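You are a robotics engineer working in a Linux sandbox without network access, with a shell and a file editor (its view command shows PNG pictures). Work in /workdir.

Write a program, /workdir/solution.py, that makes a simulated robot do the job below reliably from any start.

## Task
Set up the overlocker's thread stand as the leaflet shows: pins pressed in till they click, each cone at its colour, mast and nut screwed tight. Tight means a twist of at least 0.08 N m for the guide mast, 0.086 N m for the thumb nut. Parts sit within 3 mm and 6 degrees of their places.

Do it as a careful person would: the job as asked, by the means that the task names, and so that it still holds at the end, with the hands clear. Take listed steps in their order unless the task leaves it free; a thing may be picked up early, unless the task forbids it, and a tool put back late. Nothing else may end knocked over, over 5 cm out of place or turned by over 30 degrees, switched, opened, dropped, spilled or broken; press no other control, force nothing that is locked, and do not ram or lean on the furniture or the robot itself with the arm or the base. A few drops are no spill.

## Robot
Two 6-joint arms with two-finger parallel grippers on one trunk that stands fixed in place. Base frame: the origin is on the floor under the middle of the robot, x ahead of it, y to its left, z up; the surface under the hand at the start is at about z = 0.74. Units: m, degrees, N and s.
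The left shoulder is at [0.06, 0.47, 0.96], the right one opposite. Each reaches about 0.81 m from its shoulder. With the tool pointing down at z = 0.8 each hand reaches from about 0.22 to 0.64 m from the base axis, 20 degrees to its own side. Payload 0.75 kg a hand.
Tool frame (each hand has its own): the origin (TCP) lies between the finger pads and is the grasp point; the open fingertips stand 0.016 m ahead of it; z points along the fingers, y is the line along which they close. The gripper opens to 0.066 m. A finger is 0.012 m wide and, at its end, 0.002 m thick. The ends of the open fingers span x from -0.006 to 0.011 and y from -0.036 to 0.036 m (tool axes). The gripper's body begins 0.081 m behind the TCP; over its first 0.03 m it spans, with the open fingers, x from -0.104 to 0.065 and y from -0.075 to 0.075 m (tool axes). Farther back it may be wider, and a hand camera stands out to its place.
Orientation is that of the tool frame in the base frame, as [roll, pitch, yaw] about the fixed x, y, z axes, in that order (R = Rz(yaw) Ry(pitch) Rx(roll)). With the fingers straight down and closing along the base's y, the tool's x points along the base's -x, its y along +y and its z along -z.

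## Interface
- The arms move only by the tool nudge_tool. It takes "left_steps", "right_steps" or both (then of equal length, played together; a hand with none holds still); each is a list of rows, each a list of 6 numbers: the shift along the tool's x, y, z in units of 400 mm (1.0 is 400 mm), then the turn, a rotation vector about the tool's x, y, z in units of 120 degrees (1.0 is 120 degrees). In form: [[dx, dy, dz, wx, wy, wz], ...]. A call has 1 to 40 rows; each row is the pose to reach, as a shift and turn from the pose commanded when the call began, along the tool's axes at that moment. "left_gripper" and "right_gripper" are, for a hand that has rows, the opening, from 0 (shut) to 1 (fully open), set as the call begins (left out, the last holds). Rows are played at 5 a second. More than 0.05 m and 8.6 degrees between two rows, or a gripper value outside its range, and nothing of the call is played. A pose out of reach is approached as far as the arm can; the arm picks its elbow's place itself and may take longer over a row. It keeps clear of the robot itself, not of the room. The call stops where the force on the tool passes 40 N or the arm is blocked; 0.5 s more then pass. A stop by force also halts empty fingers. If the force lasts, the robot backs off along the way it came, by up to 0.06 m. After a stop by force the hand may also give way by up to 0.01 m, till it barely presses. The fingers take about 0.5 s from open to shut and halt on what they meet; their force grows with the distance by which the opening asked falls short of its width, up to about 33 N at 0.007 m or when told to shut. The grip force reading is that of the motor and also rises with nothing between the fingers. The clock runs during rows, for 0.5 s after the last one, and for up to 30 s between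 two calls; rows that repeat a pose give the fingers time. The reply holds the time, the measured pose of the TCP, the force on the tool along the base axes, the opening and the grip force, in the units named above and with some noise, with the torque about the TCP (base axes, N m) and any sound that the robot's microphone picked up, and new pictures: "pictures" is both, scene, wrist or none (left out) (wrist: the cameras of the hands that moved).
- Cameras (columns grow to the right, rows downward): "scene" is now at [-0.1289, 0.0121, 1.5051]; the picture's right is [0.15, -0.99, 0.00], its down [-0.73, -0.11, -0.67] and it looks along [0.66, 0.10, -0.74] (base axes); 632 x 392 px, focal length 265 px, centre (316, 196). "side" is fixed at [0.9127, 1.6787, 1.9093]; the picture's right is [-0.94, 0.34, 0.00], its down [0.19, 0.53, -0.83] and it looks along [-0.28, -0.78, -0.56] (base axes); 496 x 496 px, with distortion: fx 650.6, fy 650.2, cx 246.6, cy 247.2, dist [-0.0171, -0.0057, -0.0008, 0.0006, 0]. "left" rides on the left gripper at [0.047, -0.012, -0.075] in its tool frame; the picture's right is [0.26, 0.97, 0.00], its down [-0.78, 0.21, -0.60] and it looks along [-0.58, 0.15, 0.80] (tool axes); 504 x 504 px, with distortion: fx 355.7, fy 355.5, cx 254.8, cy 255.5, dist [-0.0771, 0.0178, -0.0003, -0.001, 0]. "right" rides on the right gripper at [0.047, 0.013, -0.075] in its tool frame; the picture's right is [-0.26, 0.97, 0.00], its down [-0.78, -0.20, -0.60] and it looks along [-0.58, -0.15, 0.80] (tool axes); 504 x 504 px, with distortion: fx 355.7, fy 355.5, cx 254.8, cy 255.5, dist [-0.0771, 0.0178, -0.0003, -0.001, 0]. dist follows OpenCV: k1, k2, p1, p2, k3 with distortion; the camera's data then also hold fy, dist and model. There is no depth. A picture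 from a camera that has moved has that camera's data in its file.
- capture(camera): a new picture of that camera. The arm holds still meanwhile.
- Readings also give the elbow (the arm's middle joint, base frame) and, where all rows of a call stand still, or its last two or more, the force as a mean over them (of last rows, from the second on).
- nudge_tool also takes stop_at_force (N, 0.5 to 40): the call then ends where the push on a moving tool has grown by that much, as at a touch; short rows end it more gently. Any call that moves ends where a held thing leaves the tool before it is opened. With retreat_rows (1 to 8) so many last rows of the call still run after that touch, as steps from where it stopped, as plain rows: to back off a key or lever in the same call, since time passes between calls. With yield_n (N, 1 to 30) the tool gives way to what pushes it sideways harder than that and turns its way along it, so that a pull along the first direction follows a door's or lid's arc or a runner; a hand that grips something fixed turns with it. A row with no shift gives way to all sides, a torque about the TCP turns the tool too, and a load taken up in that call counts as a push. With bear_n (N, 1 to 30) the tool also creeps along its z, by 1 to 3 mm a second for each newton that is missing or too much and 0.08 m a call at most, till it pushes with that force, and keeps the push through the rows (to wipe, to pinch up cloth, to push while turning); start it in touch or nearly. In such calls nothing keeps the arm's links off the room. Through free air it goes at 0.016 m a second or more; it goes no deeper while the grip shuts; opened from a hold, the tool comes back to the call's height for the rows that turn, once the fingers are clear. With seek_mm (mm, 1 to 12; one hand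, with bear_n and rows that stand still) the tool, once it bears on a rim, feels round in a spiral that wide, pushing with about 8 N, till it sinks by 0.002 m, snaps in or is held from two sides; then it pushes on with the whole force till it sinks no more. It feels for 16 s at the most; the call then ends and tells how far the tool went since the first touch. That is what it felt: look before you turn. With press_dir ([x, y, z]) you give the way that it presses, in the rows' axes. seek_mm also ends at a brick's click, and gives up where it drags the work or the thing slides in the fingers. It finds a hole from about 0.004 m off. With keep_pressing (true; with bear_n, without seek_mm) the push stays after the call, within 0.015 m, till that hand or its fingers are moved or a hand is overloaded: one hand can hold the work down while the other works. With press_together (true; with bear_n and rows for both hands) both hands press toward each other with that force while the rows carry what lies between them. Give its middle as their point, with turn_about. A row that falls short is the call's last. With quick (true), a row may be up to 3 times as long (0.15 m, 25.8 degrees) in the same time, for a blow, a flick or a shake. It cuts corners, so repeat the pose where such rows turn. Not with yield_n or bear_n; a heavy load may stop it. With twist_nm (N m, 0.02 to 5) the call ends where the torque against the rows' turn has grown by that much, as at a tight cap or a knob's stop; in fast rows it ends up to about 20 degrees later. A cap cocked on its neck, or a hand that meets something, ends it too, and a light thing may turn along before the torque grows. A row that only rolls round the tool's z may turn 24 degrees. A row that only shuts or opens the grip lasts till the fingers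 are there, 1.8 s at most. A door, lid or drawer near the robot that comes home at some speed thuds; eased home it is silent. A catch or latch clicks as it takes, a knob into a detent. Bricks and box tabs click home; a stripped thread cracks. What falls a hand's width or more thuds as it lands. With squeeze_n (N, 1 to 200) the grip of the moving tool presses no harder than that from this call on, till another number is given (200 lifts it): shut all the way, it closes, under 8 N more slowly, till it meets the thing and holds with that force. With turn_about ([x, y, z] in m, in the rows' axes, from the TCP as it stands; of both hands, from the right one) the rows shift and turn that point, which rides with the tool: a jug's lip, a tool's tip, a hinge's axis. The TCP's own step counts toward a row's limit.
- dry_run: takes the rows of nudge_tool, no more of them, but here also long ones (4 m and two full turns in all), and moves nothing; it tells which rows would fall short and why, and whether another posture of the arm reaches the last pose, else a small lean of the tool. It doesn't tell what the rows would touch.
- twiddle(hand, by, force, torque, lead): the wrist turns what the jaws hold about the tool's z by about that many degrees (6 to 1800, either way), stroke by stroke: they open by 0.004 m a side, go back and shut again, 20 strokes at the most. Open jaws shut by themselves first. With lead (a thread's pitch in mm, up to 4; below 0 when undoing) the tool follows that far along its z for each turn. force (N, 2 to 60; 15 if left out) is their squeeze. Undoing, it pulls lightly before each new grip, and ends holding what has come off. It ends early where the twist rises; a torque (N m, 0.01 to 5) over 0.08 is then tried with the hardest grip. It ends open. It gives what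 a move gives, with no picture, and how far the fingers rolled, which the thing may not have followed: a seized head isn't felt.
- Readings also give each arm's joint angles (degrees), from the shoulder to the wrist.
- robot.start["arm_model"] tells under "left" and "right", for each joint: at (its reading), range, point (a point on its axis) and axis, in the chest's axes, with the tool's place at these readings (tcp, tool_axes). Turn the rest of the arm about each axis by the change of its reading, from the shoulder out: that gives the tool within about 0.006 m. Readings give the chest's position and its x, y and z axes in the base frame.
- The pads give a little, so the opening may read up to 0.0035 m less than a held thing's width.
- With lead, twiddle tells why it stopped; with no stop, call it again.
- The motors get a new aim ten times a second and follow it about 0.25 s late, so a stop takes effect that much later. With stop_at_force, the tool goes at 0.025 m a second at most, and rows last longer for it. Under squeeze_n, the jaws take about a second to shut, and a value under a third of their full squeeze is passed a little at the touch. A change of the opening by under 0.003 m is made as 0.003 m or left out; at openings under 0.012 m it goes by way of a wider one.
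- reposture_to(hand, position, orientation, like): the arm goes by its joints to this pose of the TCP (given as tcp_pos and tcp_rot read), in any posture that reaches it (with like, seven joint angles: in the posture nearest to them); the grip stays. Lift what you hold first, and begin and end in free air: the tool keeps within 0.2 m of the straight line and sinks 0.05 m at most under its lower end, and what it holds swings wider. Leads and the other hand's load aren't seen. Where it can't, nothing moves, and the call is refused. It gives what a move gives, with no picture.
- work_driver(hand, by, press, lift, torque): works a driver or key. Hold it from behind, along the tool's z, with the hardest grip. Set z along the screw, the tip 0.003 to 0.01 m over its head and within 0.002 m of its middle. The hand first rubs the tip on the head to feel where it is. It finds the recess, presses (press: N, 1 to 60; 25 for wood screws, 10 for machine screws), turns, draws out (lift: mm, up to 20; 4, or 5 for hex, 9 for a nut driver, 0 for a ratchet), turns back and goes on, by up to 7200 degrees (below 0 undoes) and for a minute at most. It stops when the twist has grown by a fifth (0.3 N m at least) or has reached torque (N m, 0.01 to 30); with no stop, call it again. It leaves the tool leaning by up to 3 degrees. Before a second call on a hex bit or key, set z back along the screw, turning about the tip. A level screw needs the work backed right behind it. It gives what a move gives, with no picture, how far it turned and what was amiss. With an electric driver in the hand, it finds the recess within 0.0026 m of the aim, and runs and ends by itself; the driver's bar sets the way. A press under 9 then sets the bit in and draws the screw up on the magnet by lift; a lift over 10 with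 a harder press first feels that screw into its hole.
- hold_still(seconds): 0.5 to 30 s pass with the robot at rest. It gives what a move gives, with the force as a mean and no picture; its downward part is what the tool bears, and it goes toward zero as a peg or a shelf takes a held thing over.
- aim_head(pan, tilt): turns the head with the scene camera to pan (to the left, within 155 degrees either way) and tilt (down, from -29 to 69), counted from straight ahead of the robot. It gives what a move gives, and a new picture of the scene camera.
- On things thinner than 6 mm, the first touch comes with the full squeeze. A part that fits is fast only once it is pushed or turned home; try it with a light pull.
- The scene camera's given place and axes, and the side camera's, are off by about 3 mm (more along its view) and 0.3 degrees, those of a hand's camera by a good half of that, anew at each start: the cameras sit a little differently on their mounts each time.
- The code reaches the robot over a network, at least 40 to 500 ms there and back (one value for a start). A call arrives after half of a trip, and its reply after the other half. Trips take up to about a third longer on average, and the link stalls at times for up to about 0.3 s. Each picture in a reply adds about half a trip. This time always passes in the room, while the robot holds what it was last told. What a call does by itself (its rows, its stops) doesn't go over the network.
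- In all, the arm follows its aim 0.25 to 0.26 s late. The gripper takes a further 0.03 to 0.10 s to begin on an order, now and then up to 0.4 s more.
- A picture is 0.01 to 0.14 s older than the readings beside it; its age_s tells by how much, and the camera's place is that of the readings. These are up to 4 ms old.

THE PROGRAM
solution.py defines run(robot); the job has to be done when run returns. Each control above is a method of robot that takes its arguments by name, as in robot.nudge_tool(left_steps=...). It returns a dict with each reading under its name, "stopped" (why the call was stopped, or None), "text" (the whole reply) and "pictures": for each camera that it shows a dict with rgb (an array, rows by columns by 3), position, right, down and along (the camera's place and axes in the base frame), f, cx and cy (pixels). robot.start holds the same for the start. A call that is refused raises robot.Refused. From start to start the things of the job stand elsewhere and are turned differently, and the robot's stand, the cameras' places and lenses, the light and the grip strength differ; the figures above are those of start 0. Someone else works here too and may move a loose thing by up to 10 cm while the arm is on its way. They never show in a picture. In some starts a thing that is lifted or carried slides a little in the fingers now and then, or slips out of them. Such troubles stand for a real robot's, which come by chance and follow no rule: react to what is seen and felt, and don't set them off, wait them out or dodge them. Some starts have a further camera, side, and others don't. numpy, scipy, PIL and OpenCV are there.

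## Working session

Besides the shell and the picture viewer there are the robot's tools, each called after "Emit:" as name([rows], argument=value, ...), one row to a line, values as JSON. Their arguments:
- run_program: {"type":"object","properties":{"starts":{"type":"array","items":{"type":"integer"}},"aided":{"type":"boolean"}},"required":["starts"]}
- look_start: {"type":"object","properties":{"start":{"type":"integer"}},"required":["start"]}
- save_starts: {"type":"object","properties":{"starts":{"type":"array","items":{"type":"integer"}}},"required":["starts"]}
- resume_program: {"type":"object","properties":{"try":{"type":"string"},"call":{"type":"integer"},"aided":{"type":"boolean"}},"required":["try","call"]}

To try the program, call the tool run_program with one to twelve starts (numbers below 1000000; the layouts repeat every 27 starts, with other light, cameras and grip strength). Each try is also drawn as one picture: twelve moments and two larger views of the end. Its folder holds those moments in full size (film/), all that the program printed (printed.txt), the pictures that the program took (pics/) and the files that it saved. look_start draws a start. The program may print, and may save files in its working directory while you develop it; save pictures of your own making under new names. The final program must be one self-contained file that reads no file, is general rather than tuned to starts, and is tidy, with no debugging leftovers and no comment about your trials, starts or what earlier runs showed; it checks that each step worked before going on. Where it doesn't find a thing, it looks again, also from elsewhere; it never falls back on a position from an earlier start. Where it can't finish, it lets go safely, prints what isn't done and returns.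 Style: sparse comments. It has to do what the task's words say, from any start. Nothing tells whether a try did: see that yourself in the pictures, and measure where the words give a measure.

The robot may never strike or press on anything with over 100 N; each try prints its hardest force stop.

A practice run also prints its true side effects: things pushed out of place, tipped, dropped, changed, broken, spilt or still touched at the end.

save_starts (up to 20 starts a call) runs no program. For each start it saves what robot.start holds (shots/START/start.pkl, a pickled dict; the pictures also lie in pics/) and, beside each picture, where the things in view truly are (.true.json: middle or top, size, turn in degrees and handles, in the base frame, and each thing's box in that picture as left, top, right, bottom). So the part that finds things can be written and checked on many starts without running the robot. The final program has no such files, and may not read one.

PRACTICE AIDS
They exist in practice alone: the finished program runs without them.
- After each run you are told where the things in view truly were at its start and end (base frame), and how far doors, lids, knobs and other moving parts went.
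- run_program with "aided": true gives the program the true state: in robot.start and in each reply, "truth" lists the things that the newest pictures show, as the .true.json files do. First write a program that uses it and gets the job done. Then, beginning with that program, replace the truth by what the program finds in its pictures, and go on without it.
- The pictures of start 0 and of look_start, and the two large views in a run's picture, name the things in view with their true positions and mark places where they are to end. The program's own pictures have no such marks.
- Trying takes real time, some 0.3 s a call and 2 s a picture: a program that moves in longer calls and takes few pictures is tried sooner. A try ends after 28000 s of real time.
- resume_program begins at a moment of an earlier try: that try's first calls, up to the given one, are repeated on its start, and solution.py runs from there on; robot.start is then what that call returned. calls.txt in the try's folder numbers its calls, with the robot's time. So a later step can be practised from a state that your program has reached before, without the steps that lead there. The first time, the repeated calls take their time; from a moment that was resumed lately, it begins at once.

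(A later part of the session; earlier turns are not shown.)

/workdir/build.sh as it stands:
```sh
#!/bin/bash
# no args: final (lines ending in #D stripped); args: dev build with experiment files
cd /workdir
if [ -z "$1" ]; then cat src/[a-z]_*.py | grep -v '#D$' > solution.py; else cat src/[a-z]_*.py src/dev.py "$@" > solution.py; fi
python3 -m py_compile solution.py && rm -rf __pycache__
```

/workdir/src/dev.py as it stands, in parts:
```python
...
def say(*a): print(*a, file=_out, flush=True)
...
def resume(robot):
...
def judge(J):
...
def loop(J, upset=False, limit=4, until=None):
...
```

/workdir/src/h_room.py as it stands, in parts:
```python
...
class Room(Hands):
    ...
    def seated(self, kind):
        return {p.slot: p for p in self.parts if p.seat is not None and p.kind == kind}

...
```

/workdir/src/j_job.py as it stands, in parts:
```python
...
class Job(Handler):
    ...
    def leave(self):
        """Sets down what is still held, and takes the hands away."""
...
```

```bash
cd /workdir && cat src/j_job.py && sed -n 130,300p src/i_handle.py
```

```text
# ---------------------------------------------------------------- the job

# Height of the grip, width there, opening, squeeze and twist for screwing.
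SCREWS = {"mast": (0.1975, 0.021, 0.036, 60, 0.15), "nut": (0.015, 0.03, 0.046, 13, 0.12)}
# After so many turns a part should be tight, so the fingers may be slipping and grip harder.
TURNS = 7
# How much the guide's droop lessens while the nut comes down on it by one turn.
DROOP_PER_TURN = 2.6 * RAD
# How far the guide is set ahead, since the tightening nut takes it along.
LEAD = 1.0 * RAD


class Job(Handler):
    """Takes the leaflet's steps."""

    def shift_base(self):
        """Clears the way and pulls the base to where the arms can work on it from above."""
        for _ in range(6):
            poses, in_way = self.plan_shift()
            note("shift", round(remoteness(self.base.pose, self.arms), 1), poses and round(remoteness(poses[-1], self.arms), 1), [str(p) for p in in_way], self.reply["clock"])  #D
            if not poses or remoteness(self.base.pose, self.arms) < remoteness(poses[-1], self.arms) + 1.5:
                break
            if arm := self.laden_arm():
                self.put_away(arm)
                continue
            lane = np.min([off_base(pose, GRID) for pose in poses], 0) < 0.012
            for part in in_way:
                self.set_aside(part, *self.plan_aside(part, part.target(poses[-1]), lane))
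            self.drag(poses[-1](STUD))
            self.find_base()
        self.base.fast = True

    def fetch(self, kind):
        """Picks up a part for the open seat that is hardest to serve. Returns the arm that holds it."""
        options = []
        for pin in self.loose("pin"):
            if kind == "pin" and pin.lying:
                self.choose_end(pin)
        for slot, seat in enumerate(SEATS[kind]):
            if slot not in self.seated(kind):
                parts = self.loose(kind, COLOURS[slot] if kind == "cone" else None)
                if not parts:
                    raise Trouble(f"a {kind} is not to be seen")
                options.append(min([(*self.choose(part, self.base.pose @ seat), part, slot, parts) for part in parts], key=first))
        cost, arm, grip, part, slot, parts = max(options, key=first)
        note("fetch", kind, slot, [round(float(cost), 1)], self.reply["clock"])  #D
        if cost > 5 and (kind not in RODS or cost == np.inf):
            target = self.base.pose @ SEATS[kind][slot]
            handy = min(parts, key=lambda p: self.choose(p, None)[0] + 10 * norm(p.pose.p - target.p))
            plan = self.plan_aside(handy, target)
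            if plan[0] + 3 < cost:
                self.set_aside(part := handy, *plan)
                cost, arm, grip = self.choose(part, target)
                note("fetch", kind, slot, [round(float(cost), 1)], self.reply["clock"])  #D
            if cost == np.inf:
                self.make_room(handy)
                raise Trouble(f"no {kind} can be taken to its place")
        self.pick(arm, part, grip)
        part.slot = slot
        return arm

    def mount(self, kind):
        arm = self.laden_arm() or self.fetch(kind)
        part, slot = arm.held, arm.held.slot
        seat = SEATS[kind][slot]
        target, watcher = self.thread(arm, seat, self.seated("pin")[slot] if kind == "holder" else None)
        if kind == "pin":
            part.fast = self.press(arm, arm.hold(UP * HANDLING[kind].height), target.p, 21)
            if not part.fast:
                self.measure_hold(arm, self.glance(arm, [arm, watcher]))
                if part.pose.p[2] > target.p[2] + 0.007 or part.pose.lean > 4 * RAD:
                    raise Trouble("the pin has jammed")
        elif kind not in SCREWS:
            self.lower(arm, target)
        self.release(arm, HANDLING[kind].opening)
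        views = self.glance(arm, [arm, watcher], kind)
        if not self.sitting(part.put(self.base, slot), views):
            part.seat, part.fast = None, False
            raise Trouble(f"the {part} has not stayed in its place")
        note("  left", part, against(self, part, part.pose))  #D

    def press(self, arm, point, hole, limit):
        """Bears down harder and harder, with a point of the tool steered over the hole. Returns whether something clicked."""
        tool, aim, snaps, lead = arm.pose(), arm.aim, self.snaps, np.zeros(3)
        for force in np.arange(3, 42, 2.5):
            lead[:2] = np.clip(lead[:2] + 0.7 * (hole - arm.pose()(point))[:2], -0.012, 0.012)
            give = arm.jacobian(arm.q, arm.pose().p) @ arm.give(arm.q, -UP * force)
            if self.send({arm: [aim.moved(give[:3] + lead, give[3:])] * 3}):
                break
            note("  press", force, (arm.pose()(point) - np.r_[hole[:2], tool(point)[2]]) * 1e3, lead[:2] * 1e3, arm.force)  #D
            if self.snaps > snaps or tool.p[2] - arm.pose().p[2] > 0.013 or arm.force[2] > limit:
                break
        self.relax(arm)
        return self.snaps > snaps

    def tamp(self, pin):
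        """Presses a pin home from above with the fingertips, when it is too tight for the pads' friction."""
        top, options = pin.pose(UP * 0.09), []
        for arm in self.arms:
            space = self.space(arm, touch=[pin], alone=True)
            for skew, tilt in product(range(-90, 91, 15), range(0, 51, 5)):
                tip = np.array([0.004 + min(tilt, 10) * 0.0003, 0, 0.0158])
                tool = Pose(top, tool_axes(arm.heading(top) + skew * RAD, tilt * RAD)) @ Pose(-tip)
                options.append((space.cost([tool, tool.moved(UP * 0.025)], 0.004) + (tilt / 15) ** 2, arm, tool, tip))
        cost, arm, tool, tip = min(options, key=first)
        note("tamp", round(cost, 1), arm.name, round(np.arccos(-tool.axis[2] * 0.9999) / RAD))  #D
        if cost == np.inf:
            raise Trouble("the pin is out of reach")
        self.go_home(self.other(arm))
        self.move(arm, tool.moved(UP * 0.025), 0.002)
        fit = self.sitting(pin, self.glance(arm, [arm, self.post_watcher(arm, top - UP * 0.02, arm.camera().p)]))
        if not fit:
            raise Trouble("the pin is not in its hole")
        seen = fit.pose(UP * 0.09)
        home = norm(seen - top) < 0.004
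        seen[:2] += 0.3 * (top - seen)[:2]
        self.line(arm, tool.moved(seen - top + UP * 0.012), 0.008)
        self.creep(arm, tip, seen + UP * 0.001, -UP)
        pin.fast = self.press(arm, tip, top, 31) or home and abs(arm.pose()(tip)[2] - top[2]) < 0.0012
        note("  tamped", (arm.pose()(tip) - top) * 1e3, pin.fast)  #D
        self.line(arm, arm.pose().moved(UP * 0.03))
        if not pin.fast:
            raise Trouble("the pin has not clicked")

    def screw(self, part, angle):
        """Turns a part in strokes of the upright hand. It is fast once the twist has stopped two strokes running."""
        height, width, opening, squeeze, twist = SCREWS[part.kind]
        point = part.pose.p + UP * height
        arm = min(self.arms, key=lambda a: norm((point - a.shoulder)[:2]))
        tilt = np.clip((norm((point - arm.shoulder)[:2]) - 0.495) / WRIST, 0, 8 * RAD)
        tool = Pose(point, tool_axes(arm.heading(point), tilt)) @ Pose(-PAD * [0, 1, 1])
        pivot, stops, there = PAD * [0, 1, 1], 0, True
        self.go_home(self.other(arm))
        self.move(arm, tool.moved(UP * 0.022), OPEN, [part])
        while there and stops < 2 and (angle > RAD or stops):
            swing = 24 * RAD if stops else min(angle / 2, 150 * RAD)
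            self.roll(arm, -swing, 24 * RAD, **{arm.name + "_gripper": opening / OPEN})
            miss = arm.pose()(pivot) - point
            if norm(miss[:2]) > 0.002 or not -0.006 < miss[2] < 0.002:
                self.close_in(arm, tool @ Pose(R=rz(-swing)), pivot)
            self.grip(arm, 0, 7, squeeze_n=squeeze + 4 * np.clip(part.turns - TURNS, 0, 5))
            there = abs(arm.opening + 0.001 - width) < 0.004
            if there:
                self.roll(arm, swing, (4 if stops else 10) * RAD, twist_nm=twist)
                stops = stops + 1 if "torque grew" in self.reply["text"] else 0
                angle, part.turns = angle - 2 * swing, part.turns + swing / np.pi
            if stops == 2:
                # At a stop the hand springs back and takes the part along; a short plain turn makes up for it.
                self.roll(arm, 12 * RAD - arm.side * arm.q[5], 2 * RAD)
            note("  stroke", round(swing / RAD), miss * 1e3, arm.opening, self.reply[arm.name + "_moment"][2], round(-arm.side * arm.q[5] / RAD), (arm.pose()(pivot) - point) * 1e3, stops)  #D
            self.grip(arm, opening, 2)
            stops and self.look(arm) and note("    ", against(self, part, part.pose), [(t["name"][-4:], t["yaw"], t["tilt"]) for t in self.robot.truth if t["name"] in ("guide mast", "thumb nut", "thread guide")])  #D
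        part.fast = stops == 2
        self.line(arm, arm.pose().moved(UP * 0.02))
        self.grip(arm, OPEN, 1)
        if not there:
            raise Trouble(f"the {part} is not on its thread")

    def tighten(self, part):
        self.screw(part, 16 * np.pi)
        if not part.fast:
            raise Trouble(f"the {part} does not get tight")

    def sight_guide(self, guide):
        """Looks how far the guide is turned against the base, and how far it droops."""
        points = guide.pose([[x, BAR, GUIDE_TOP] for x in (-0.03, 0, 0.03)])
        others = [p for p in self.parts if p.kind in ("guide", "nut", "mast")]
        for arm in sorted(self.arms, key=lambda arm: norm(arm.shoulder - guide.pose.p)):
            self.go_home(self.other(arm))
            if self.post(arm, points, None, OPEN, others, 55 * RAD, 0.24):
                fit = self.fit_guide(guide, self.look(arm))
                angle = wrap(fit.pose.yaw - self.base.pose.yaw)
                note("  askew", fit.count, round(fit.share, 2), round(angle / RAD, 1), fit.doubt[3:] / RAD, against(self, guide, fit.pose))  #D
                if fit.share > 0.5:
                    return angle, fit.pose.lean
        raise Trouble("the guide is not to be seen")

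    def clamp(self, guide, nut):
        """Screws the nut down bit by bit. It takes the guide along as it meets it, so the guide is set straight in between."""
        swung = False
        for _ in range(32):
            askew, droop = self.sight_guide(guide)
            if nut.fast:
                if abs(askew) > 6 * RAD:
                    print("Not done: the guide is clamped askew.")
                guide.fast = True
                return
            if swung := abs(askew - LEAD) > (10 if droop > 3.5 * RAD else 4 if swung else 1.5) * RAD:
                self.swing_guide(guide)
            else:
                self.screw(nut, 2 * np.pi * np.clip(droop / DROOP_PER_TURN - 1, 0.55, 1.3))
        raise Trouble("the nut does not get tight")

    def swing_guide(self, guide):
        """The fingers go astride the guide's bar and lead it over the cones."""
        target, options = self.base.pose @ SEATS["guide"][0] @ Pose(R=rz(LEAD)), []
        angle = wrap(target.yaw - guide.pose.yaw)
        poses = [guide.pose.moved(0, UP * a) for a in np.linspace(0, np.clip(angle, -0.8, 0.8), 4)]
        for arm in self.arms:
            space = self.space(arm, touch=[guide], alone=True)
            for x, heading, tilt in product((-0.09, -0.06, -0.03, 0.03, 0.06, 0.09), (0, np.pi), range(-30, 56, 10)):
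                grip = Pose((x, BAR, 0.004), tool_axes(heading, tilt * RAD)) @ Pose(-PAD)
                tools = [pose @ grip @ Pose(-UP * back) for pose in poses[::3] for back in (APPROACH, 0)]
                options.append((space.cost(tools, 0.036) + (tilt / 40) ** 2 + 0.06 / abs(x), arm, grip))
        cost, arm, grip = min(options, key=first)
        note("swing", round(cost, 1), arm.name, grip(PAD), round(np.arccos(-grip.axis[2] * 0.9999) / RAD))  #D
        if cost == np.inf:
            raise Trouble("the guide is out of reach")
        self.go_home(self.other(arm))
        self.move(arm, guide.pose @ grip @ Pose(-UP * APPROACH), 0.036)
        self.close_in(arm, guide.pose @ grip)
        self.grip(arm, 0.017, 3, squeeze_n=5)
        for pose in poses[1:]:
            self.line(arm, pose @ grip, 0.004, learn=False)
        for _ in range(6):
            miss = (pose @ grip)(PAD) - arm.pose()(PAD)
            note("    lead", miss * 1e3, round(miss @ pose.R[:, 1] * 1e3, 1), arm.force, arm.opening)  #D
            if abs(miss @ pose.R[:, 1]) < 0.0007:
                break
            self.shift(arm, 0.8 * miss)
        guide.seat, guide.pose = self.base.pose.inv() @ pose, pose
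        self.relax(arm)
        self.release(arm, 0.036)

    def roll(self, arm, angle, step, **options):
        """Rolls the hand about its own axis to an angle of the last joint."""
        by = angle + arm.side * arm.q[5]
        n = int(abs(by) / step) + 1
        return self.send({arm: [arm.aim @ Pose(R=rz(by * min(k / n, 1))) for k in range(1, n + 2)]}, **options)

    def next_step(self):
        """What is to be done next, as words and as a call; None when all is done."""
        if self.clear is None:
            return "find the parts", self.first_look
        for part in self.loose():
            if part.lying and part.kind in ("mast", "holder", "nut") and len(self.free_arms()) == 2:
                return f"stand the {part} up", partial(self.stand_up if part.kind == "mast" else self.tip_up, part)
        if not (self.base.fast or self.seated("mast")):
            return "bring the base into reach", self.shift_base
        for kind, seats in SEATS.items():
            seated = self.seated(kind)
            for part in seated.values():
                if kind == "pin" and not part.fast:
                    return f"press pin {len(seated)} home", partial(self.tamp, part)
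            if len(seated) < len(seats):
                return f"put {kind} {len(seated) + 1} of {len(seats)} in its place", partial(self.mount, kind)
            if kind == "mast" and not seated[0].fast:
                return "screw the mast tight", partial(self.tighten, seated[0])
            if kind == "nut" and not (guide := self.seated("guide")[0]).fast:
                return "screw the nut tight", partial(self.clamp, guide, seated[0])
        return None

    def recover(self):
        """Gets the hands free and finds everything anew. An upright rod stays in the hand."""
        self.rise()
        for arm in self.arms:
            if part := arm.held:
                entry = (self.base.pose @ SEATS[part.kind][part.slot or 0])(UP * HANDLING[part.kind].drop)
                if norm((entry - part.pose.p)[:2]) < 0.015 and part.pose.p[2] < entry[2] + 0.015:
                    self.hover(arm, entry)
                if part.kind in RODS and part.slot is not None and not part.fallen:
                    self.bring(arm, Pose((0.42, 0.38 * arm.side, 0.92)), 0.01)
                    return self.find_base()
                self.put_away(arm)
        if self.clear is not None:
            self.look_round()

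    def leave(self):
        """Sets down what is still held, and takes the hands away."""
        for action in [partial(self.put_away, arm) for arm in self.arms if arm.held] + [self.rise] * 2:
            try:
                action()
            except (Trouble, ValueError, self.robot.Refused) as trouble:
                print(f"On leaving: {trouble}.")


def run(robot):
    job, failures, upset = Job(robot), Counter(), False
    while step := job.next_step():
        words, action = step
        try:
            (job.recover if upset else action)()
            upset = False
        except (Trouble, ValueError, robot.Refused) as trouble:
            print(f"Trying to {words}: {trouble}.")
            for arm in job.arms:
                arm.failed.append(arm.pose())
            upset = True
            failures[words] += 1
            if failures[words] > 7:
                print(f"Not done: {words}, and all that follows.")
                break
    job.leave()
        if not fit or fit.share < 0.45 or part.kind == "nut" and nut_pose(part, fit.pose, views, 0).lean > 9 * RAD:
            raise Trouble(f"the {part} has not come to stand")
        part.pose = fit.pose

    def close_in(self, arm, tool, point=PAD):
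        for back in (0.022, 0.009):
            self.line(arm, tool.moved(-tool.axis * back), 0.008)
        if self.creep(arm, point, tool(point), tool.axis) < -0.004:
            self.line(arm, tool.moved(-tool.axis * APPROACH))
            raise Trouble("something is in the fingers' way")

    def release(self, arm, opening):
        arm.held = None
        self.grip(arm, max(opening, arm.opening + 0.008), 3)
        tool = arm.pose()
        self.line(arm, tool.moved(-tool.axis * APPROACH))

    def anchor(self, view, arm, kind):
        """A hand's view of the arm's work, shifted so that it sees the seat for a kind of part in its known place; and that fit."""
        eye = view.arm
        if eye is not arm:
            side = np.sign(arm.pose().inv()(eye.camera().p)[1])
            view = view.without(arm.pose()((FINGER[:12] + [0, arm.opening / 2, 0]) * [1, side, 1]), 0.001)
        model = {"guide": mast_model, "nut": stud_model}.get(kind)
        pose = self.base.pose @ Pose(STUD) if model else self.base.pose
        clear = view.without(arm.held.balls()[:, :3], 0.004) if arm.held and kind != "guide" else view
        fit = Fit(model or self.unhidden(self.base), [clear], pose, np.r_[[0.0015] * 3, [0.001] * 3], (6, 3, 2.5))
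        note("    anchor", view.arm.name, fit.count, round(fit.share, 2), (fit.pose.p - pose.p) * 1e3)  #D
        if fit.count > 12 and fit.share > 0.3:
            eye.drift = pose @ fit.pose.inv()
        if eye.drift:
            view.pose, view.anchored = eye.drift @ view.pose, True
        return view, fit

    def peek(self, arm):
        """The hand steps aside to see past the part that it holds. Returns the views that it gets."""
        tool, space, load = arm.pose(), self.space(arm), arm.held.balls(arm.hold)
        sides = [tool.moved(tool.R @ [-0.012, y, 0] * [1, 1, 0] + UP * 0.005) for y in (-0.045, 0.045)]
        cost, side = min([(space.cost([side], arm.opening) + max(0.01 - space.gap(arm.solve(side), arm.opening, load), 0) * 1e3, side)
                          for side in sides if arm.solve(side) is not None], key=first, default=(np.inf, None))
        note("  peek", round(cost, 1))  #D
        if cost > 20:
            return []
        self.line(arm, side)
        view = self.glance(arm, [arm], arm.held.kind)[0].without(arm.held.balls()[:, :3], 0.005)
        self.line(arm, tool)
        return [view]

    def glance(self, arm, eyes, kind=None):
        """Anchored views from the eyes. Where two of them miss the base's edges, it has been moved."""
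        views, fits = zip(*[self.anchor(view, arm, kind) for view in self.look(*filter(None, eyes))])
        found, sought = sum(fit.count for fit in fits), sum(fit.sought for fit in fits)
        if kind in (*RODS, "holder", "cone") and len(views) > 1 and sought > 80 and found < 0.08 * sought:
            raise Trouble("the base is not where it was")
        return list(views)

    def measure_hold(self, arm, views):
        """Finds how the held part lies in the fingers: it may have slid, or swung about their closing line."""
        part, tool, views = arm.held, arm.pose(), [view.carried(arm) for view in views]
        pivot = tool.R[:, 1]
        about, step = swing(part.pose, tool(PAD), pivot), 0.001 / max(HANDLING[part.kind].height, 0.04)
        changes = lattice((about, 8 * step, step), (slide(unit(cross(pivot, UP))), 0.003, 0.001),
                          (Z, 0.008, 0.002), (slide(pivot), 0.002, 0.001))

        def fitted(guess):
            return Fit(part.model, views, guess, np.r_[[0.003] * 3, [0.05] * 3], (4, 3, 2.5))

        fit, moved = fitted(part.pose), fitted(search(part.model, views, part.pose, changes)[0])
        fit = moved if moved.count > 1.04 * fit.count else fit
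        if fit.share < 0.5:
            note("  held?", fit.count, round(fit.share, 2))  #D
            guesses = [Pose(tool(PAD), turn(pivot * a)) @ Pose(-tool(PAD)) @ part.pose for a in np.arange(-96, 97, 4) * RAD]
            found = [search(part.model, views, guess, lattice((swing(guess, tool(PAD), pivot), 2 * RAD, step),
                                                              (slide(guess.axis), 0.024, 0.003),
                                                              (slide(cross(pivot, guess.axis)), 0.004, 0.002))) for guess in guesses]
            wide = fitted(search(part.model, views, max(found, key=lambda f: f[1])[0], changes)[0])
            fit = wide if wide.share > max(0.45, 1.3 * fit.share) and wide.count > fit.count else fit
        note("  held", fit.count, round(fit.share, 2), part.pose.to(fit.pose)[:3] * 1e3, part.pose.to(fit.pose)[3:] / RAD, against(self, part, fit.pose))  #D
        keep(self, "held", part, views, fit)  #D
        if fit.share > 0.35:
            part.pose, arm.hold = fit.pose, tool.inv() @ fit.pose
        return fit

    def measure_lean(self, arm, pin, views):
        """A pin has some play in its hole."""
        views = [view.without(arm.held.balls()[:, :3], 0.005) for view in views] + self.peek(arm)
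        model, leans = pin.above(0.016), lattice((ROLL, 0.05, 0.008), (PITCH, 0.05, 0.008))
        upright = Pose(pin.pose.p, self.base.pose.R)
        fit = Fit(model, views, search(model, views, upright, leans)[0], np.r_[[0.0003] * 3, [0.03] * 3], (3, 2.5))
        note("  lean", fit.count, round(fit.share, 2), fit.doubt[3:5] / RAD, upright.to(fit.pose)[3:5] / RAD, against(self, pin, fit.pose))  #D
        keep(self, "lean", pin, views, fit)  #D
        if fit.count <= 12:
            raise Trouble("the pin is not to be seen")
        return fit.pose

    def bring(self, arm, target, height):
        """Carries the held part to a height over the target, and returns the target turned to suit the hand."""
        space = self.space(arm, alone=True)
        space.least = 0.002
        cost, tool = best_turn(space, arm.held.kind, arm.hold.inv(), target, height)
        if cost == np.inf:
            raise Trouble(f"the {arm.held} can't be brought to its place")
        self.move(arm, tool.moved(UP * height))
        return tool @ arm.hold

    def thread(self, arm, seat, pin=None):
        """Lowers the held part into or over its place, far enough to be guided by it.

        Returns the seat's pose and the hand that has watched."""
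        part, kind, how = arm.held, arm.held.kind, HANDLING[arm.held.kind]
        target = self.bring(arm, self.base.pose @ seat, how.drop + 0.022)
        entry, tries = target.moved(UP * how.drop), 0
        watcher = self.post_watcher(arm, entry.p, arm.camera().p)

        def over(height):
            self.line(arm, entry.moved(UP * height) @ arm.hold.inv(), 0.008)

        for look in range(7):
            views = self.glance(arm, [arm, watcher], kind)
            if watcher and not any(view.anchored for view in views):
                if look == 0 and self.post_watcher(arm, (entry.p + target.p) / 2, arm.camera().p):
                    continue
                raise Trouble(f"the place of the {part} is not where it was")
            if self.measure_hold(arm, views).share < 0.25:
                part.slot = None
                raise Trouble(f"the {part} is not to be seen in the fingers")
            if part.pose.lean > 15 * RAD:
                raise Trouble(f"the {part} has swung in the fingers")
            if part.pose.lean > 4 * RAD:
                over(0.022)
                continue
            if pin:
                entry.p = self.measure_lean(arm, pin, views)(UP * 0.09)
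            elif kind == "guide" and not views[0].anchored:
                self.peek(arm)
                self.measure_hold(arm, views := self.glance(arm, [arm, watcher], kind))
            blind = kind == "mast" or kind == "pin" and not shown(views[0], part.pose.p)
            if watcher and (blind or tries) and self.post_watcher(arm, entry.p, views[1].pose.p):
                views += self.glance(arm, [watcher], kind)
                if blind and level(views[1].pose.p - entry.p) @ level(views[2].pose.p - entry.p) < 0.8:
                    del views[0]
                self.measure_hold(arm, views)
            over(0.012)
            if self.enter(arm, watcher, entry.p + rz(2.4 * tries) @ [0.0007 * np.sqrt(max(tries - 1, 0)), 0, 0]):
                return target, watcher
            tries += 1
            self.hover(arm, entry.p)
        raise Trouble(f"the {part} won't go into its place")

    def hover(self, arm, entry):
        """Lifts the held part straight up till it is clear of the entry."""
        self.line(arm, arm.pose().moved(UP * (entry[2] + 0.022 - arm.held.pose.p[2])), 0.008)

    def enter(self, arm, watcher, entry):
        """Feels whether the held part's foot gets past the entry, then looks that it has not just given way in the fingers."""
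        part = arm.held
        depth = self.creep(arm, arm.hold.p, entry, -UP, 0.004, part.kind != "cone")
        note("  try", (part.pose.p - entry) * 1e3, arm.force)  #D
        if not 0.0027 < depth < 0.011:
            return False
        if part.kind in ("pin", "cone"):
            return True
        self.shift(arm, UP * (depth - min(HANDLING[part.kind].drop - 0.005, 0.009)), 3)
        self.measure_hold(arm, self.glance(arm, [arm, watcher], part.kind))
        note("  in", (part.pose.p - entry) * 1e3, arm.force)  #D
        return entry[2] - part.pose.p[2] > 0.0035

    def lower(self, arm, target):
        """Lowers the held part to the target."""
        self.line(arm, arm.pose().moved(target.p + UP * 0.009 - arm.held.pose.p), 0.006, learn=False)
        self.creep(arm, arm.hold.p, target.p + UP * 0.001, -UP, fine=arm.held.kind == "cone")
```

```bash
cd /workdir && cat tools/j11.py; ls runs/082_start126 | head -60; grep -n -v -e '^    ' runs/082_start126/out.txt | head -60
```

```text
class Forced(Job):
    """whole job; the first look at the last cone's place is treated as not anchored"""
    def glance(self, arm, eyes, kind=None):
        views = super().glance(arm, eyes, kind)
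        if kind == 'cone' and len(self.seated('cone')) == 3 and not getattr(self, 'forced', False) and all(eyes):
            self.forced = True; say('    FORCED')
            for v in views: v.anchored = False
        return views
def main(robot):
    J = Forced(robot) if not robot.start['clock'] > 1 else resume(robot)
    loop(J, limit=7); judge(J); J.leave()
calls.txt
ck_cone1.pkl
ck_cone1.txt
ck_cone2.pkl
ck_cone2.txt
ck_cone3.pkl
ck_cone3.txt
ck_cone4.pkl
ck_cone4.txt
ck_guide1.pkl
ck_guide1.txt
ck_holder1.pkl
ck_holder1.txt
ck_holder2.pkl
ck_holder2.txt
ck_holder3.pkl
ck_holder3.txt
ck_holder4.pkl
ck_holder4.txt
ck_look.pkl
ck_look.txt
ck_mast1.pkl
ck_mast1.txt
ck_mastT.pkl
ck_mastT.txt
ck_nut1.pkl
ck_nut1.txt
ck_nutT.pkl
ck_nutT.txt
ck_pin1.pkl
ck_pin1.txt
ck_pin2.pkl
ck_pin2.txt
ck_pin3.pkl
ck_pin3.txt
ck_pin4.pkl
ck_pin4.txt
ck_rec159.pkl
ck_rec159.txt
ck_rec585.pkl
ck_rec585.txt
ck_shift.pkl
ck_shift.txt
film
film.png
k001.pkl
k002.pkl
k003.pkl
k004.pkl
k005.pkl
k006.pkl
k007.pkl
k008.pkl
k009.pkl
k010.pkl
k011.pkl
k012.pkl
k013.pkl
k014.pkl
k015.pkl
1:STEP find the parts
2:sight lrlrll (array([409.37,  94.72, 740.  ]), np.float64(-93.48836162598879))
3:sight lrlrlllrlrlrlr (array([410.37,  96.69, 740.  ]), np.float64(-93.39581750131258))
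4:stock [('mast', [509.0, 330.0, 745.0], 0), ('pin', [489.0, 497.0, 746.0], 0), ('pin', [494.0, 457.0, 746.0], 0), ('pin', [499.0, 417.0, 746.0], 0), ('pin', [504.0, 378.0, 746.0], 0), ('holder', [256.0, 47.0, 740.0], 0), ('holder', [612.0, 144.0, 740.0], 0), ('holder', [274.0, 186.0, 740.0], 0), ('holder', [469.0, -140.0, 740.0], 0), ('yellow cone', [489.0, -246.0, 741.0], 0), ('green cone', [349.0, -123.0, 740.0], 0), ('red cone', [351.0, -247.0, 740.0], 0), ('blue cone', [613.0, -166.0, 741.0], 0), ('guide', [408.0, 421.0, 752.0], 1), ('nut', [270.0, -222.0, 739.0], 0)]
5:CHECKPOINT look 21 62.5
6:STEP bring the base into reach
7:shift 10.5 0.2 [] 62.5
8:drag 0.2 left [-0.04  0.03 -0.  ] 1
9:  base 80 0.98 [0.63 0.01 0.55 0.31 0.08 0.96]
21:  base found 963 1.0 [ 0.85 -4.86  5.79]
22:shift 0.3 [] [] 151.5
23:CHECKPOINT shift 48 151.5
24:STEP put mast 1 of 1 in its place
25:fetch mast 0 [1.2] 151.5
26:pick mast left tilt 35 (136, np.float64(0.71), array([-0.35,  0.51,  0.17]), 'T:0.4,-0.4,z0.4,tilt0/0.3') None
33:  gripped 0.0118 32.8 [-0.05 -0.56 -0.09]
36:  held 140 0.66 [ 2.66 -0.53  1.49] [-0.46 -0.67 -0.  ] T:-0.6,-1.1,z-0.4,tilt1/1.0
39:  held 173 0.72 [-0.55 -0.29  0.4 ] [ 0.04  0.   -0.  ] T:-66.3,10.9,z-1.1,tilt1/1.1
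54:  try [-0.69  0.6  -6.35] [-7.4  6.6 -0.1]
57:  held 108 0.6 [-0.05  0.39 -0.26] [-0.16 -0.08  0.  ] T:-66.6,10.7,z-1.5,tilt1/0.5
59:  in [ 0.87 -0.17 -8.49] [-5.   4.6  1.2]
62:  sits mast 153 0.7 [ 0.45  1.32 -0.48] [ 0.13  0.04 -0.  ] T:-66.0,9.5,z0.5,tilt0/0.1
64:  left mast T:-65.4,10.6,z-0.0,tilt0/0.0
65:CHECKPOINT mast1 84 245.4
66:STEP screw the mast tight
73:  stroke 150 [-0.27  0.44 22.43] 0.0208 0.07 150 [-0.05 -0.33 -1.14] 0
74:  stroke 150 [-0.38 -0.19 -2.14] 0.0208 0.0 150 [ 0.23 -0.5  -2.62] 0
75:  stroke 150 [ 0.04 -0.22 -3.01] 0.0208 -0.01 150 [ 0.23  0.25 -3.54] 0
76:  stroke 150 [-0.25  0.12 -3.67] 0.0208 0.04 149 [-0.03  0.51 -4.38] 0
77:  stroke 150 [-0.62  0.39 -5.04] 0.0208 0.04 150 [ 0.3   0.43 -5.18] 0
83:  stroke 150 [-0.27  0.59 -6.14] 0.0208 0.07 150 [-1.3   0.91 -0.8 ] 0
84:  stroke 150 [-1.57  0.77 -0.38] 0.0208 0.0 150 [-1.69  1.22 -0.41] 0
93:TROUBLE screw the mast tight : something is in the fingers' way @ tighten/screw/close_in 138
94:RECOVER
95:  base found 961 0.98 [ 66.41 -11.4    0.94]
96:  sits mast 40 0.07 [-0.19 -0.19 -5.47] [ 1.73 -2.36  0.  ] T:-71.7,19.2,z5.6,tilt0/2.9
98:stock [('mast', [405.0, 129.0, 758.0], 0), ('pin', [504.0, 378.0, 746.0], 0), ('pin', [490.0, 497.0, 746.0], 1), ('pin', [499.0, 417.0, 746.0], 0), ('pin', [494.0, 457.0, 746.0], 0), ('holder', [612.0, 144.0, 740.0], 0), ('holder', [255.0, 47.0, 740.0], 0), ('holder', [469.0, -139.0, 740.0], 0), ('holder', [274.0, 186.0, 740.0], 0), ('yellow cone', [489.0, -246.0, 741.0], 0), ('green cone', [349.0, -123.0, 740.0], 0), ('red cone', [351.0, -247.0, 740.0], 0), ('blue cone', [614.0, -165.0, 740.0], 0), ('guide', [408.0, 421.0, 752.0], 0), ('nut', [270.0, -222.0, 739.0], 0)]
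99:CHECKPOINT rec159 159 443.8
100:STEP put mast 1 of 1 in its place
101:fetch mast 0 [0.8] 443.8
102:pick mast left tilt 35 (128, np.float64(0.65), array([-0.64, -0.22,  0.07]), 'T:-0.2,0.4,z-0.4,tilt0/0.2') None
109:  gripped 0.0122 32.6 [-0.22  0.34  0.12]
112:  held 153 0.74 [0.16 1.52 0.29] [ 0.19 -0.04  0.  ] T:0.0,-0.6,z-1.3,tilt0/0.2
115:  held 207 0.72 [-0.16 -0.48  0.14] [-0.03 -0.02  0.  ] T:-0.3,-0.7,z-1.3,tilt0/0.3
135:  try [ 0.03  0.13 -3.61] [ 2.7 -2.2  2.7]
138:  held 119 0.56 [ 0.54  0.42 -0.11] [ 0.13 -0.14 -0.  ] T:-0.0,-0.3,z-1.1,tilt0/0.3
140:  in [ 0.11  0.58 -6.92] [ 1.7 -1.2  3.4]
143:  sits mast 162 0.74 [0.95 0.08 4.03] [-0.05 -0.26  0.  ] T:-0.1,-0.3,z-0.0,tilt0/0.3
145:  left mast T:0.3,-0.1,z4.0,tilt0/0.0
146:CHECKPOINT mast1 200 560.0
147:STEP screw the mast tight
154:  stroke 150 [-0.3  -0.95 22.63] 0.0208 0.0 150 [-0.49 -0.68 -0.  ] 0
155:  stroke 150 [-0.28  0.5  -0.88] 0.0208 0.05 150 [-1.05 -0.29 -0.3 ] 0
156:  stroke 150 [-0.8   0.28  0.35] 0.0211 0.03 150 [-0.75 -0.47  0.6 ] 0
157:  stroke 150 [-1.39  0.27  0.94] 0.0208 0.01 150 [-0.91 -0.42  2.06] 0
167:  stroke 150 [-0.64 -0.09  2.38] 0.0211 -0.17 86 [ 0.16 -0.59 -1.75] 1
170:  stroke 24 [-0.62 -0.3  -1.69] 0.0208 0.27 -2 [-1.14  0.33 -2.02] 2
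172:CHECKPOINT mastT 247 682.5
173:STEP put pin 1 of 4 in its place
174:fetch pin 1 [1.0] 682.5
```

```bash
cd /workdir && cat > tools/j12.py <<'E'
class Forced(Job):
    """whole job; the first look at the last cone's place is treated as not anchored"""
    def glance(self, arm, eyes, kind=None):
        views = super().glance(arm, eyes, kind)
        if kind == 'cone' and arm.held and len(self.seated('cone')) == 3 and not getattr(self, 'forced', False) and len(eyes) == 2 and all(eyes):
            self.forced = True; say('    FORCED')
            for v in views: v.anchored = False
        return views
def main(robot):
    J = Forced(robot) if not robot.start['clock'] > 1 else resume(robot)
    loop(J, limit=7); judge(J); J.leave()
E
./build.sh tools/j12.py; sed -n 44,52p runs/082_start126/calls.txt | cut -c1-160
```

```text
44 134.2 s nudge_tool
45 135.2 s nudge_tool
46 143.4 s nudge_tool
47 150.6 s nudge_tool
48 151.5 s nudge_tool
49 159.0 s nudge_tool
50 162.8 s nudge_tool
51 163.7 s nudge_tool
52 171.2 s nudge_tool
```

Emit:
resume_program(try="082_start126", call=48, aided=true)

```text
start 126: the program ran to its end; ended at 2578 s after 986 calls; force stops 0; side effects: none; picture: runs/083_start126/film.png
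truly, at the start (base frame, m): stand base middle [0.407, 0.101, 0.756], turned -93.0 degrees; cone holder middle [0.253, 0.05, 0.757], turned 100.0 degrees; overlock cone middle [0.488, -0.241, 0.792], turned -13.0 degrees; cone holder middle [0.608, 0.15, 0.757], turned -109.0 degrees; overlock cone middle [0.348, -0.119, 0.792], turned -82.0 degrees; cone holder middle [0.27, 0.189, 0.757], turned -139.0 degrees; overlock cone middle [0.35, -0.242, 0.792], turned -61.0 degrees; cone holder middle [0.467, -0.135, 0.757], turned 111.0 degrees; overlock cone middle [0.612, -0.16, 0.792], turned -12.0 degrees; thread guide middle [0.375, 0.423, 0.758], turned -86.0 degrees; spool pin middle [0.483, 0.501, 0.791], turned -83.0 degrees; spool pin middle [0.488, 0.462, 0.791], turned -83.0 degrees; spool pin middle [0.493, 0.422, 0.791], turned -83.0 degrees; spool pin middle [0.498, 0.382, 0.791], turned -83.0 degrees; guide mast middle [0.504, 0.335, 0.858], turned -83.0 degrees; thumb nut middle [0.269, -0.218, 0.75], turned 135.0 degrees
truly, at the end (base frame, m): stand base middle [0.384, 0.122, 0.756], turned -74.0 degrees; overlock cone middle [0.338, 0.22, 0.814], turned 69.0 degrees; cone holder middle [0.339, 0.22, 0.775], turned 128.0 degrees; overlock cone middle [0.358, 0.153, 0.814], turned 48.0 degrees; overlock cone middle [0.378, 0.082, 0.814], turned 95.0 degrees; cone holder middle [0.399, 0.014, 0.775], turned -141.0 degrees; overlock cone middle [0.4, 0.014, 0.814], turned 22.0 degrees; thread guide middle [0.399, 0.127, 0.964], turned -75.0 degrees; guide mast middle [0.424, 0.134, 0.87], turned -56.0 degrees; thumb nut middle [0.424, 0.134, 0.98], turned -92.0 degrees; guide rest middle [0.368, 0.422, 0.746], turned -86.0 degrees; pin block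 middle [0.494, 0.414, 0.754], turned -83.0 degrees
```

```bash
cd /workdir; ./build.sh; grep -n -E '^(STEP|TROUBLE|RECOVER|DONE|JUDGE|GIVEUP|RESUMED|shift|drag|Trace)|FORCED|base found' runs/083_start126/out.txt | cut -c1-220; grep -n -A22 FORCED runs/083_start126/out.txt | cut -c1-200
```

```text
1:RESUMED /workdir/runs/082_start126/ck_shift.pkl
2:STEP put mast 1 of 1 in its place
32:TROUBLE put mast 1 of 1 in its place : the base is not where it was @ mount/thread/enter/glance/glance 78
33:RECOVER
34:  base found 440 1.0 [ 66.96 -11.47   0.89]
36:STEP bring the base into reach
37:shift 13.7 0.6 [] 256.7
51:shift 13.7 0.6 [] 291.7
52:drag 0.3 left [-0.06  0.02 -0.  ] 5
67:  base found 935 1.0 [ 1.7  -5.4   7.31]
68:shift 0.9 [] [] 364.9
70:STEP put mast 1 of 1 in its place
147:STEP screw the mast tight
169:STEP put pin 1 of 4 in its place
216:STEP put pin 2 of 4 in its place
259:STEP put pin 3 of 4 in its place
299:STEP put pin 4 of 4 in its place
310:TROUBLE put pin 4 of 4 in its place : the pin has slipped out of the fingers @ mount/fetch/pick/line/follow/play/<genexpr>/send 374
311:RECOVER
312:  base found 840 1.0 [-0.17  0.17  0.  ]
317:STEP put pin 4 of 4 in its place
358:STEP put holder 1 of 4 in its place
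413:STEP put holder 2 of 4 in its place
465:STEP put holder 3 of 4 in its place
512:STEP put holder 4 of 4 in its place
565:STEP put cone 1 of 4 in its place
629:STEP put cone 2 of 4 in its place
672:STEP put cone 3 of 4 in its place
716:STEP put cone 4 of 4 in its place
728:    FORCED
761:STEP put guide 1 of 1 in its place
817:STEP put nut 1 of 1 in its place
877:STEP screw the nut tight
948:DONE 2572.7
949:JUDGE h-0,-1,0/0 h1,-0,0/0 h1,-1,0/0 h-0,1,0/0 m-1,-0,0/0 c1,-1,-0/0 c-1,-0,-0/0 c1,-1,-0/0 c0,2,-0/0 p0,-1,0/0 p-0,-1,0/0 p0,0,0/0 p-0,1,0/0 g-1,1,-0/0y-1 n-1,-0,-0/0
728:    FORCED
729-    anchor right 28 0.93 [ 0.27 -0.26  0.73]
730-    anchor left 23 0.96 [ 0.07  0.02 -0.32]
731-  held 133 0.71 [ 0.32  1.28 -0.76] [ 0.37 -0.06  0.01] T:1.2,0.7,z-0.5,tilt1/1.2
732-    kept 59
733-      creep [ -0.76  -0.61 -13.01] 0.0 [1.7 2.4 4.2]
734-      creep [ -0.19   0.06 -10.55] 0.5 [1.7 3.4 4.8]
735-      creep [-0.1   0.07 -6.71] 0.0 [-2.1 -0.8  3.6]
736-      creep [-0.28 -0.12 -4.87] 0.5 [3.3 3.3 3.7]
737-      creep [-0.14 -0.12 -3.42] 1.0 [-5.1 -6.8  0.2]
738-      creep [ 0.72 -0.09 -0.15] 0.0 [ -8.1 -10.9  -0.9]
739-      creep [ 0.81 -1.42  0.24] 1.6 [3.9 4.2 3.7]
740-      creep [ 1.72 -0.63  3.01] 0.7 [3.1 4.6 3.2]
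741-      creep [1.84 1.11 5.6 ] 0.0 [0.6 1.3 1.4]
742-  try [-1.84 -1.11 -5.6 ] [0.6 1.3 1.4]
743-      creep [ 0.73 -1.53 -9.19] 0.0 [1.5 3.  3.9]
744-      creep [ 0.71  0.27 -5.92] 0.0 [-3.2 -4.3  1.6]
745-      creep [ 0.28  0.35 -3.6 ] 0.0 [3.5 4.2 4.3]
746-      creep [-0.18 -0.46 -1.35] 0.0 [ -8.2 -12.2  -0.1]
747-      creep [-0.34 -0.45 -1.46] 0.1 [-4.6 -4.8  0.1]
748-      creep [-0.33 -0.22 -1.38] 0.0 [-4.3 -5.4 -0.1]
749-      creep [-0.36 -0.04 -1.39] 0.0 [-3.7 -3.9 -0.6]
750-      creep [-0.09  0.38 -0.97] 0.0 [0.4 0.4 0.3]
```

View /workdir/runs/083_start126/film.png

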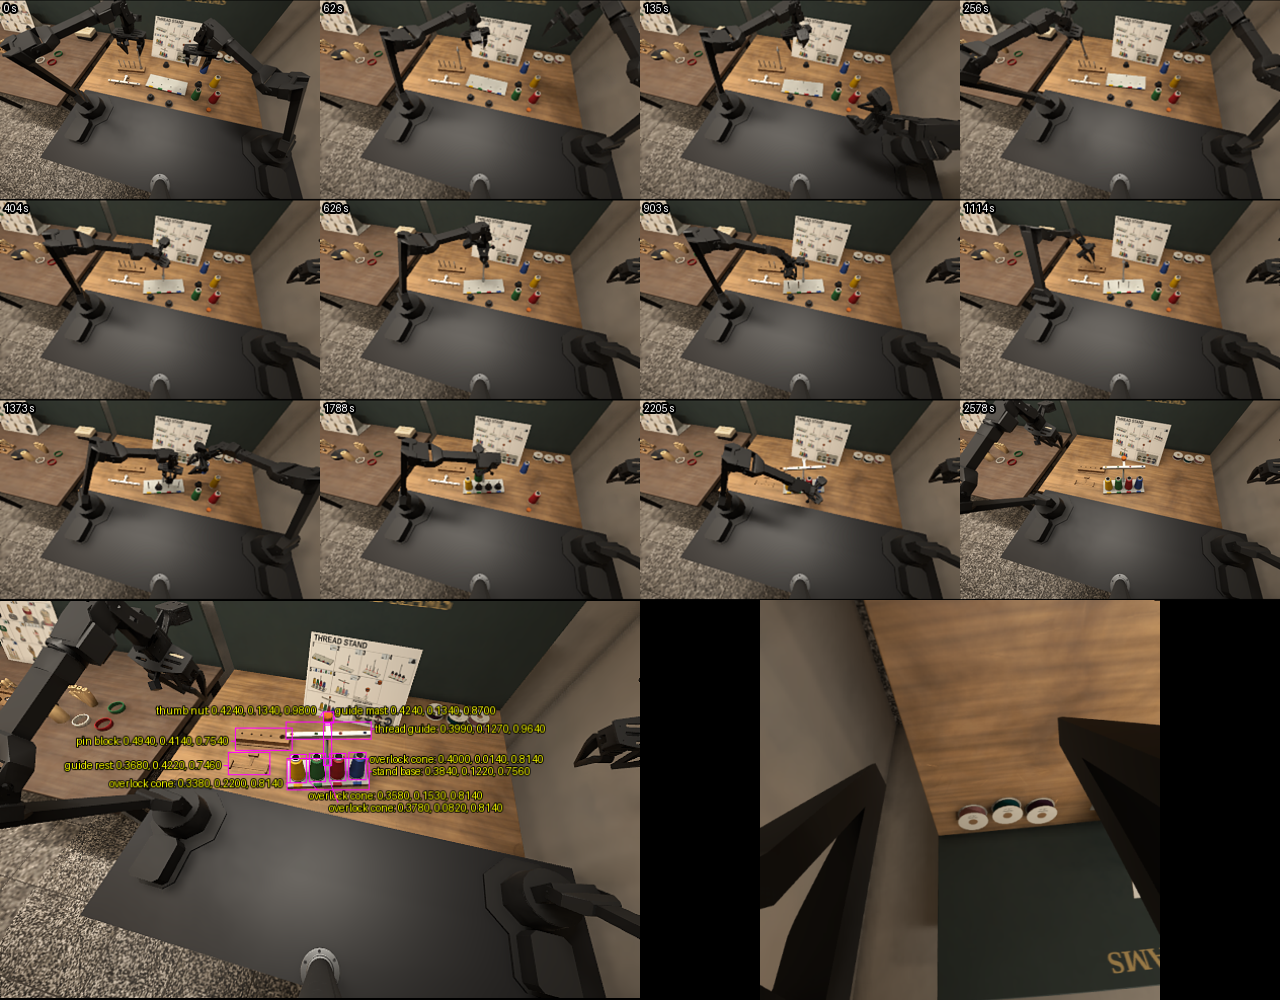

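```bash
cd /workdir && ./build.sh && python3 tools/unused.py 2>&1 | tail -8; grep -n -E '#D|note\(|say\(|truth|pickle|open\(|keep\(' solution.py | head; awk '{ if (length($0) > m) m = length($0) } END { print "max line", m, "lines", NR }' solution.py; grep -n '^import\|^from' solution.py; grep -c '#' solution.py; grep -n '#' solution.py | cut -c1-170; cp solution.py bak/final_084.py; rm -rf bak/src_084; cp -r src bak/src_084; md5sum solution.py
```

```text
unused run
attrs never read set()
locals base_rim {'eye'}
locals base_model {'eye'}
longest line 137 lines >140: 0
max line 137 lines 2322
2:from collections import Counter, namedtuple
3:from copy import copy
4:from functools import partial
5:from itertools import product
7:import cv2
8:import numpy as np
9:from scipy.spatial import ConvexHull
10:from scipy.spatial.transform import Rotation
23
13:# A point of the upper front edge of the robot's platform, which runs along y.
23:# ---------------------------------------------------------------- geometry
125:# ---------------------------------------------------------------- arms
135:# Corners of a finger, with y counted from its tip; then the hand's body as boxes.
142:# Each joint's sag, its lag after a move and its dead band: a fixed part, and a part per metre of the hand's lever.
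146:# Within its dead band a joint still creeps toward its command, with this time constant.
148:# Calibration of an arm: joint offsets, then shift and turn of the camera, then of the arm's foot.
348:# ---------------------------------------------------------------- pictures
569:# ---------------------------------------------------------------- the parts, each with its origin under its middle
619:# The round parts: height and radius along the side, and the rims that show.
656:# Until the nut clamps it, the guide hangs on the mast with its bar a little down.
744:# ---------------------------------------------------------------- finding
982:# ---------------------------------------------------------------- planning
1135:# For each kind: height of the grip, opening before, squeeze, best tilt, lift off its place and way down to its seat.
1174:# ---------------------------------------------------------------- moving
1276:# ---------------------------------------------------------------- knowing the table
1633:# ---------------------------------------------------------------- picking and placing
2042:# ---------------------------------------------------------------- the job
2044:# Height of the grip, width there, opening, squeeze and twist for screwing.
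2046:# After so many turns a part should be tight, so the fingers may be slipping and grip harder.
2048:# How much the guide's droop lessens while the nut comes down on it by one turn.
2050:# How far the guide is set ahead, since the tightening nut takes it along.
2182:                # At a stop the hand springs back and takes the part along; a short plain turn makes up for it.
18a955b2f205dad2260916796931105f  solution.py
```

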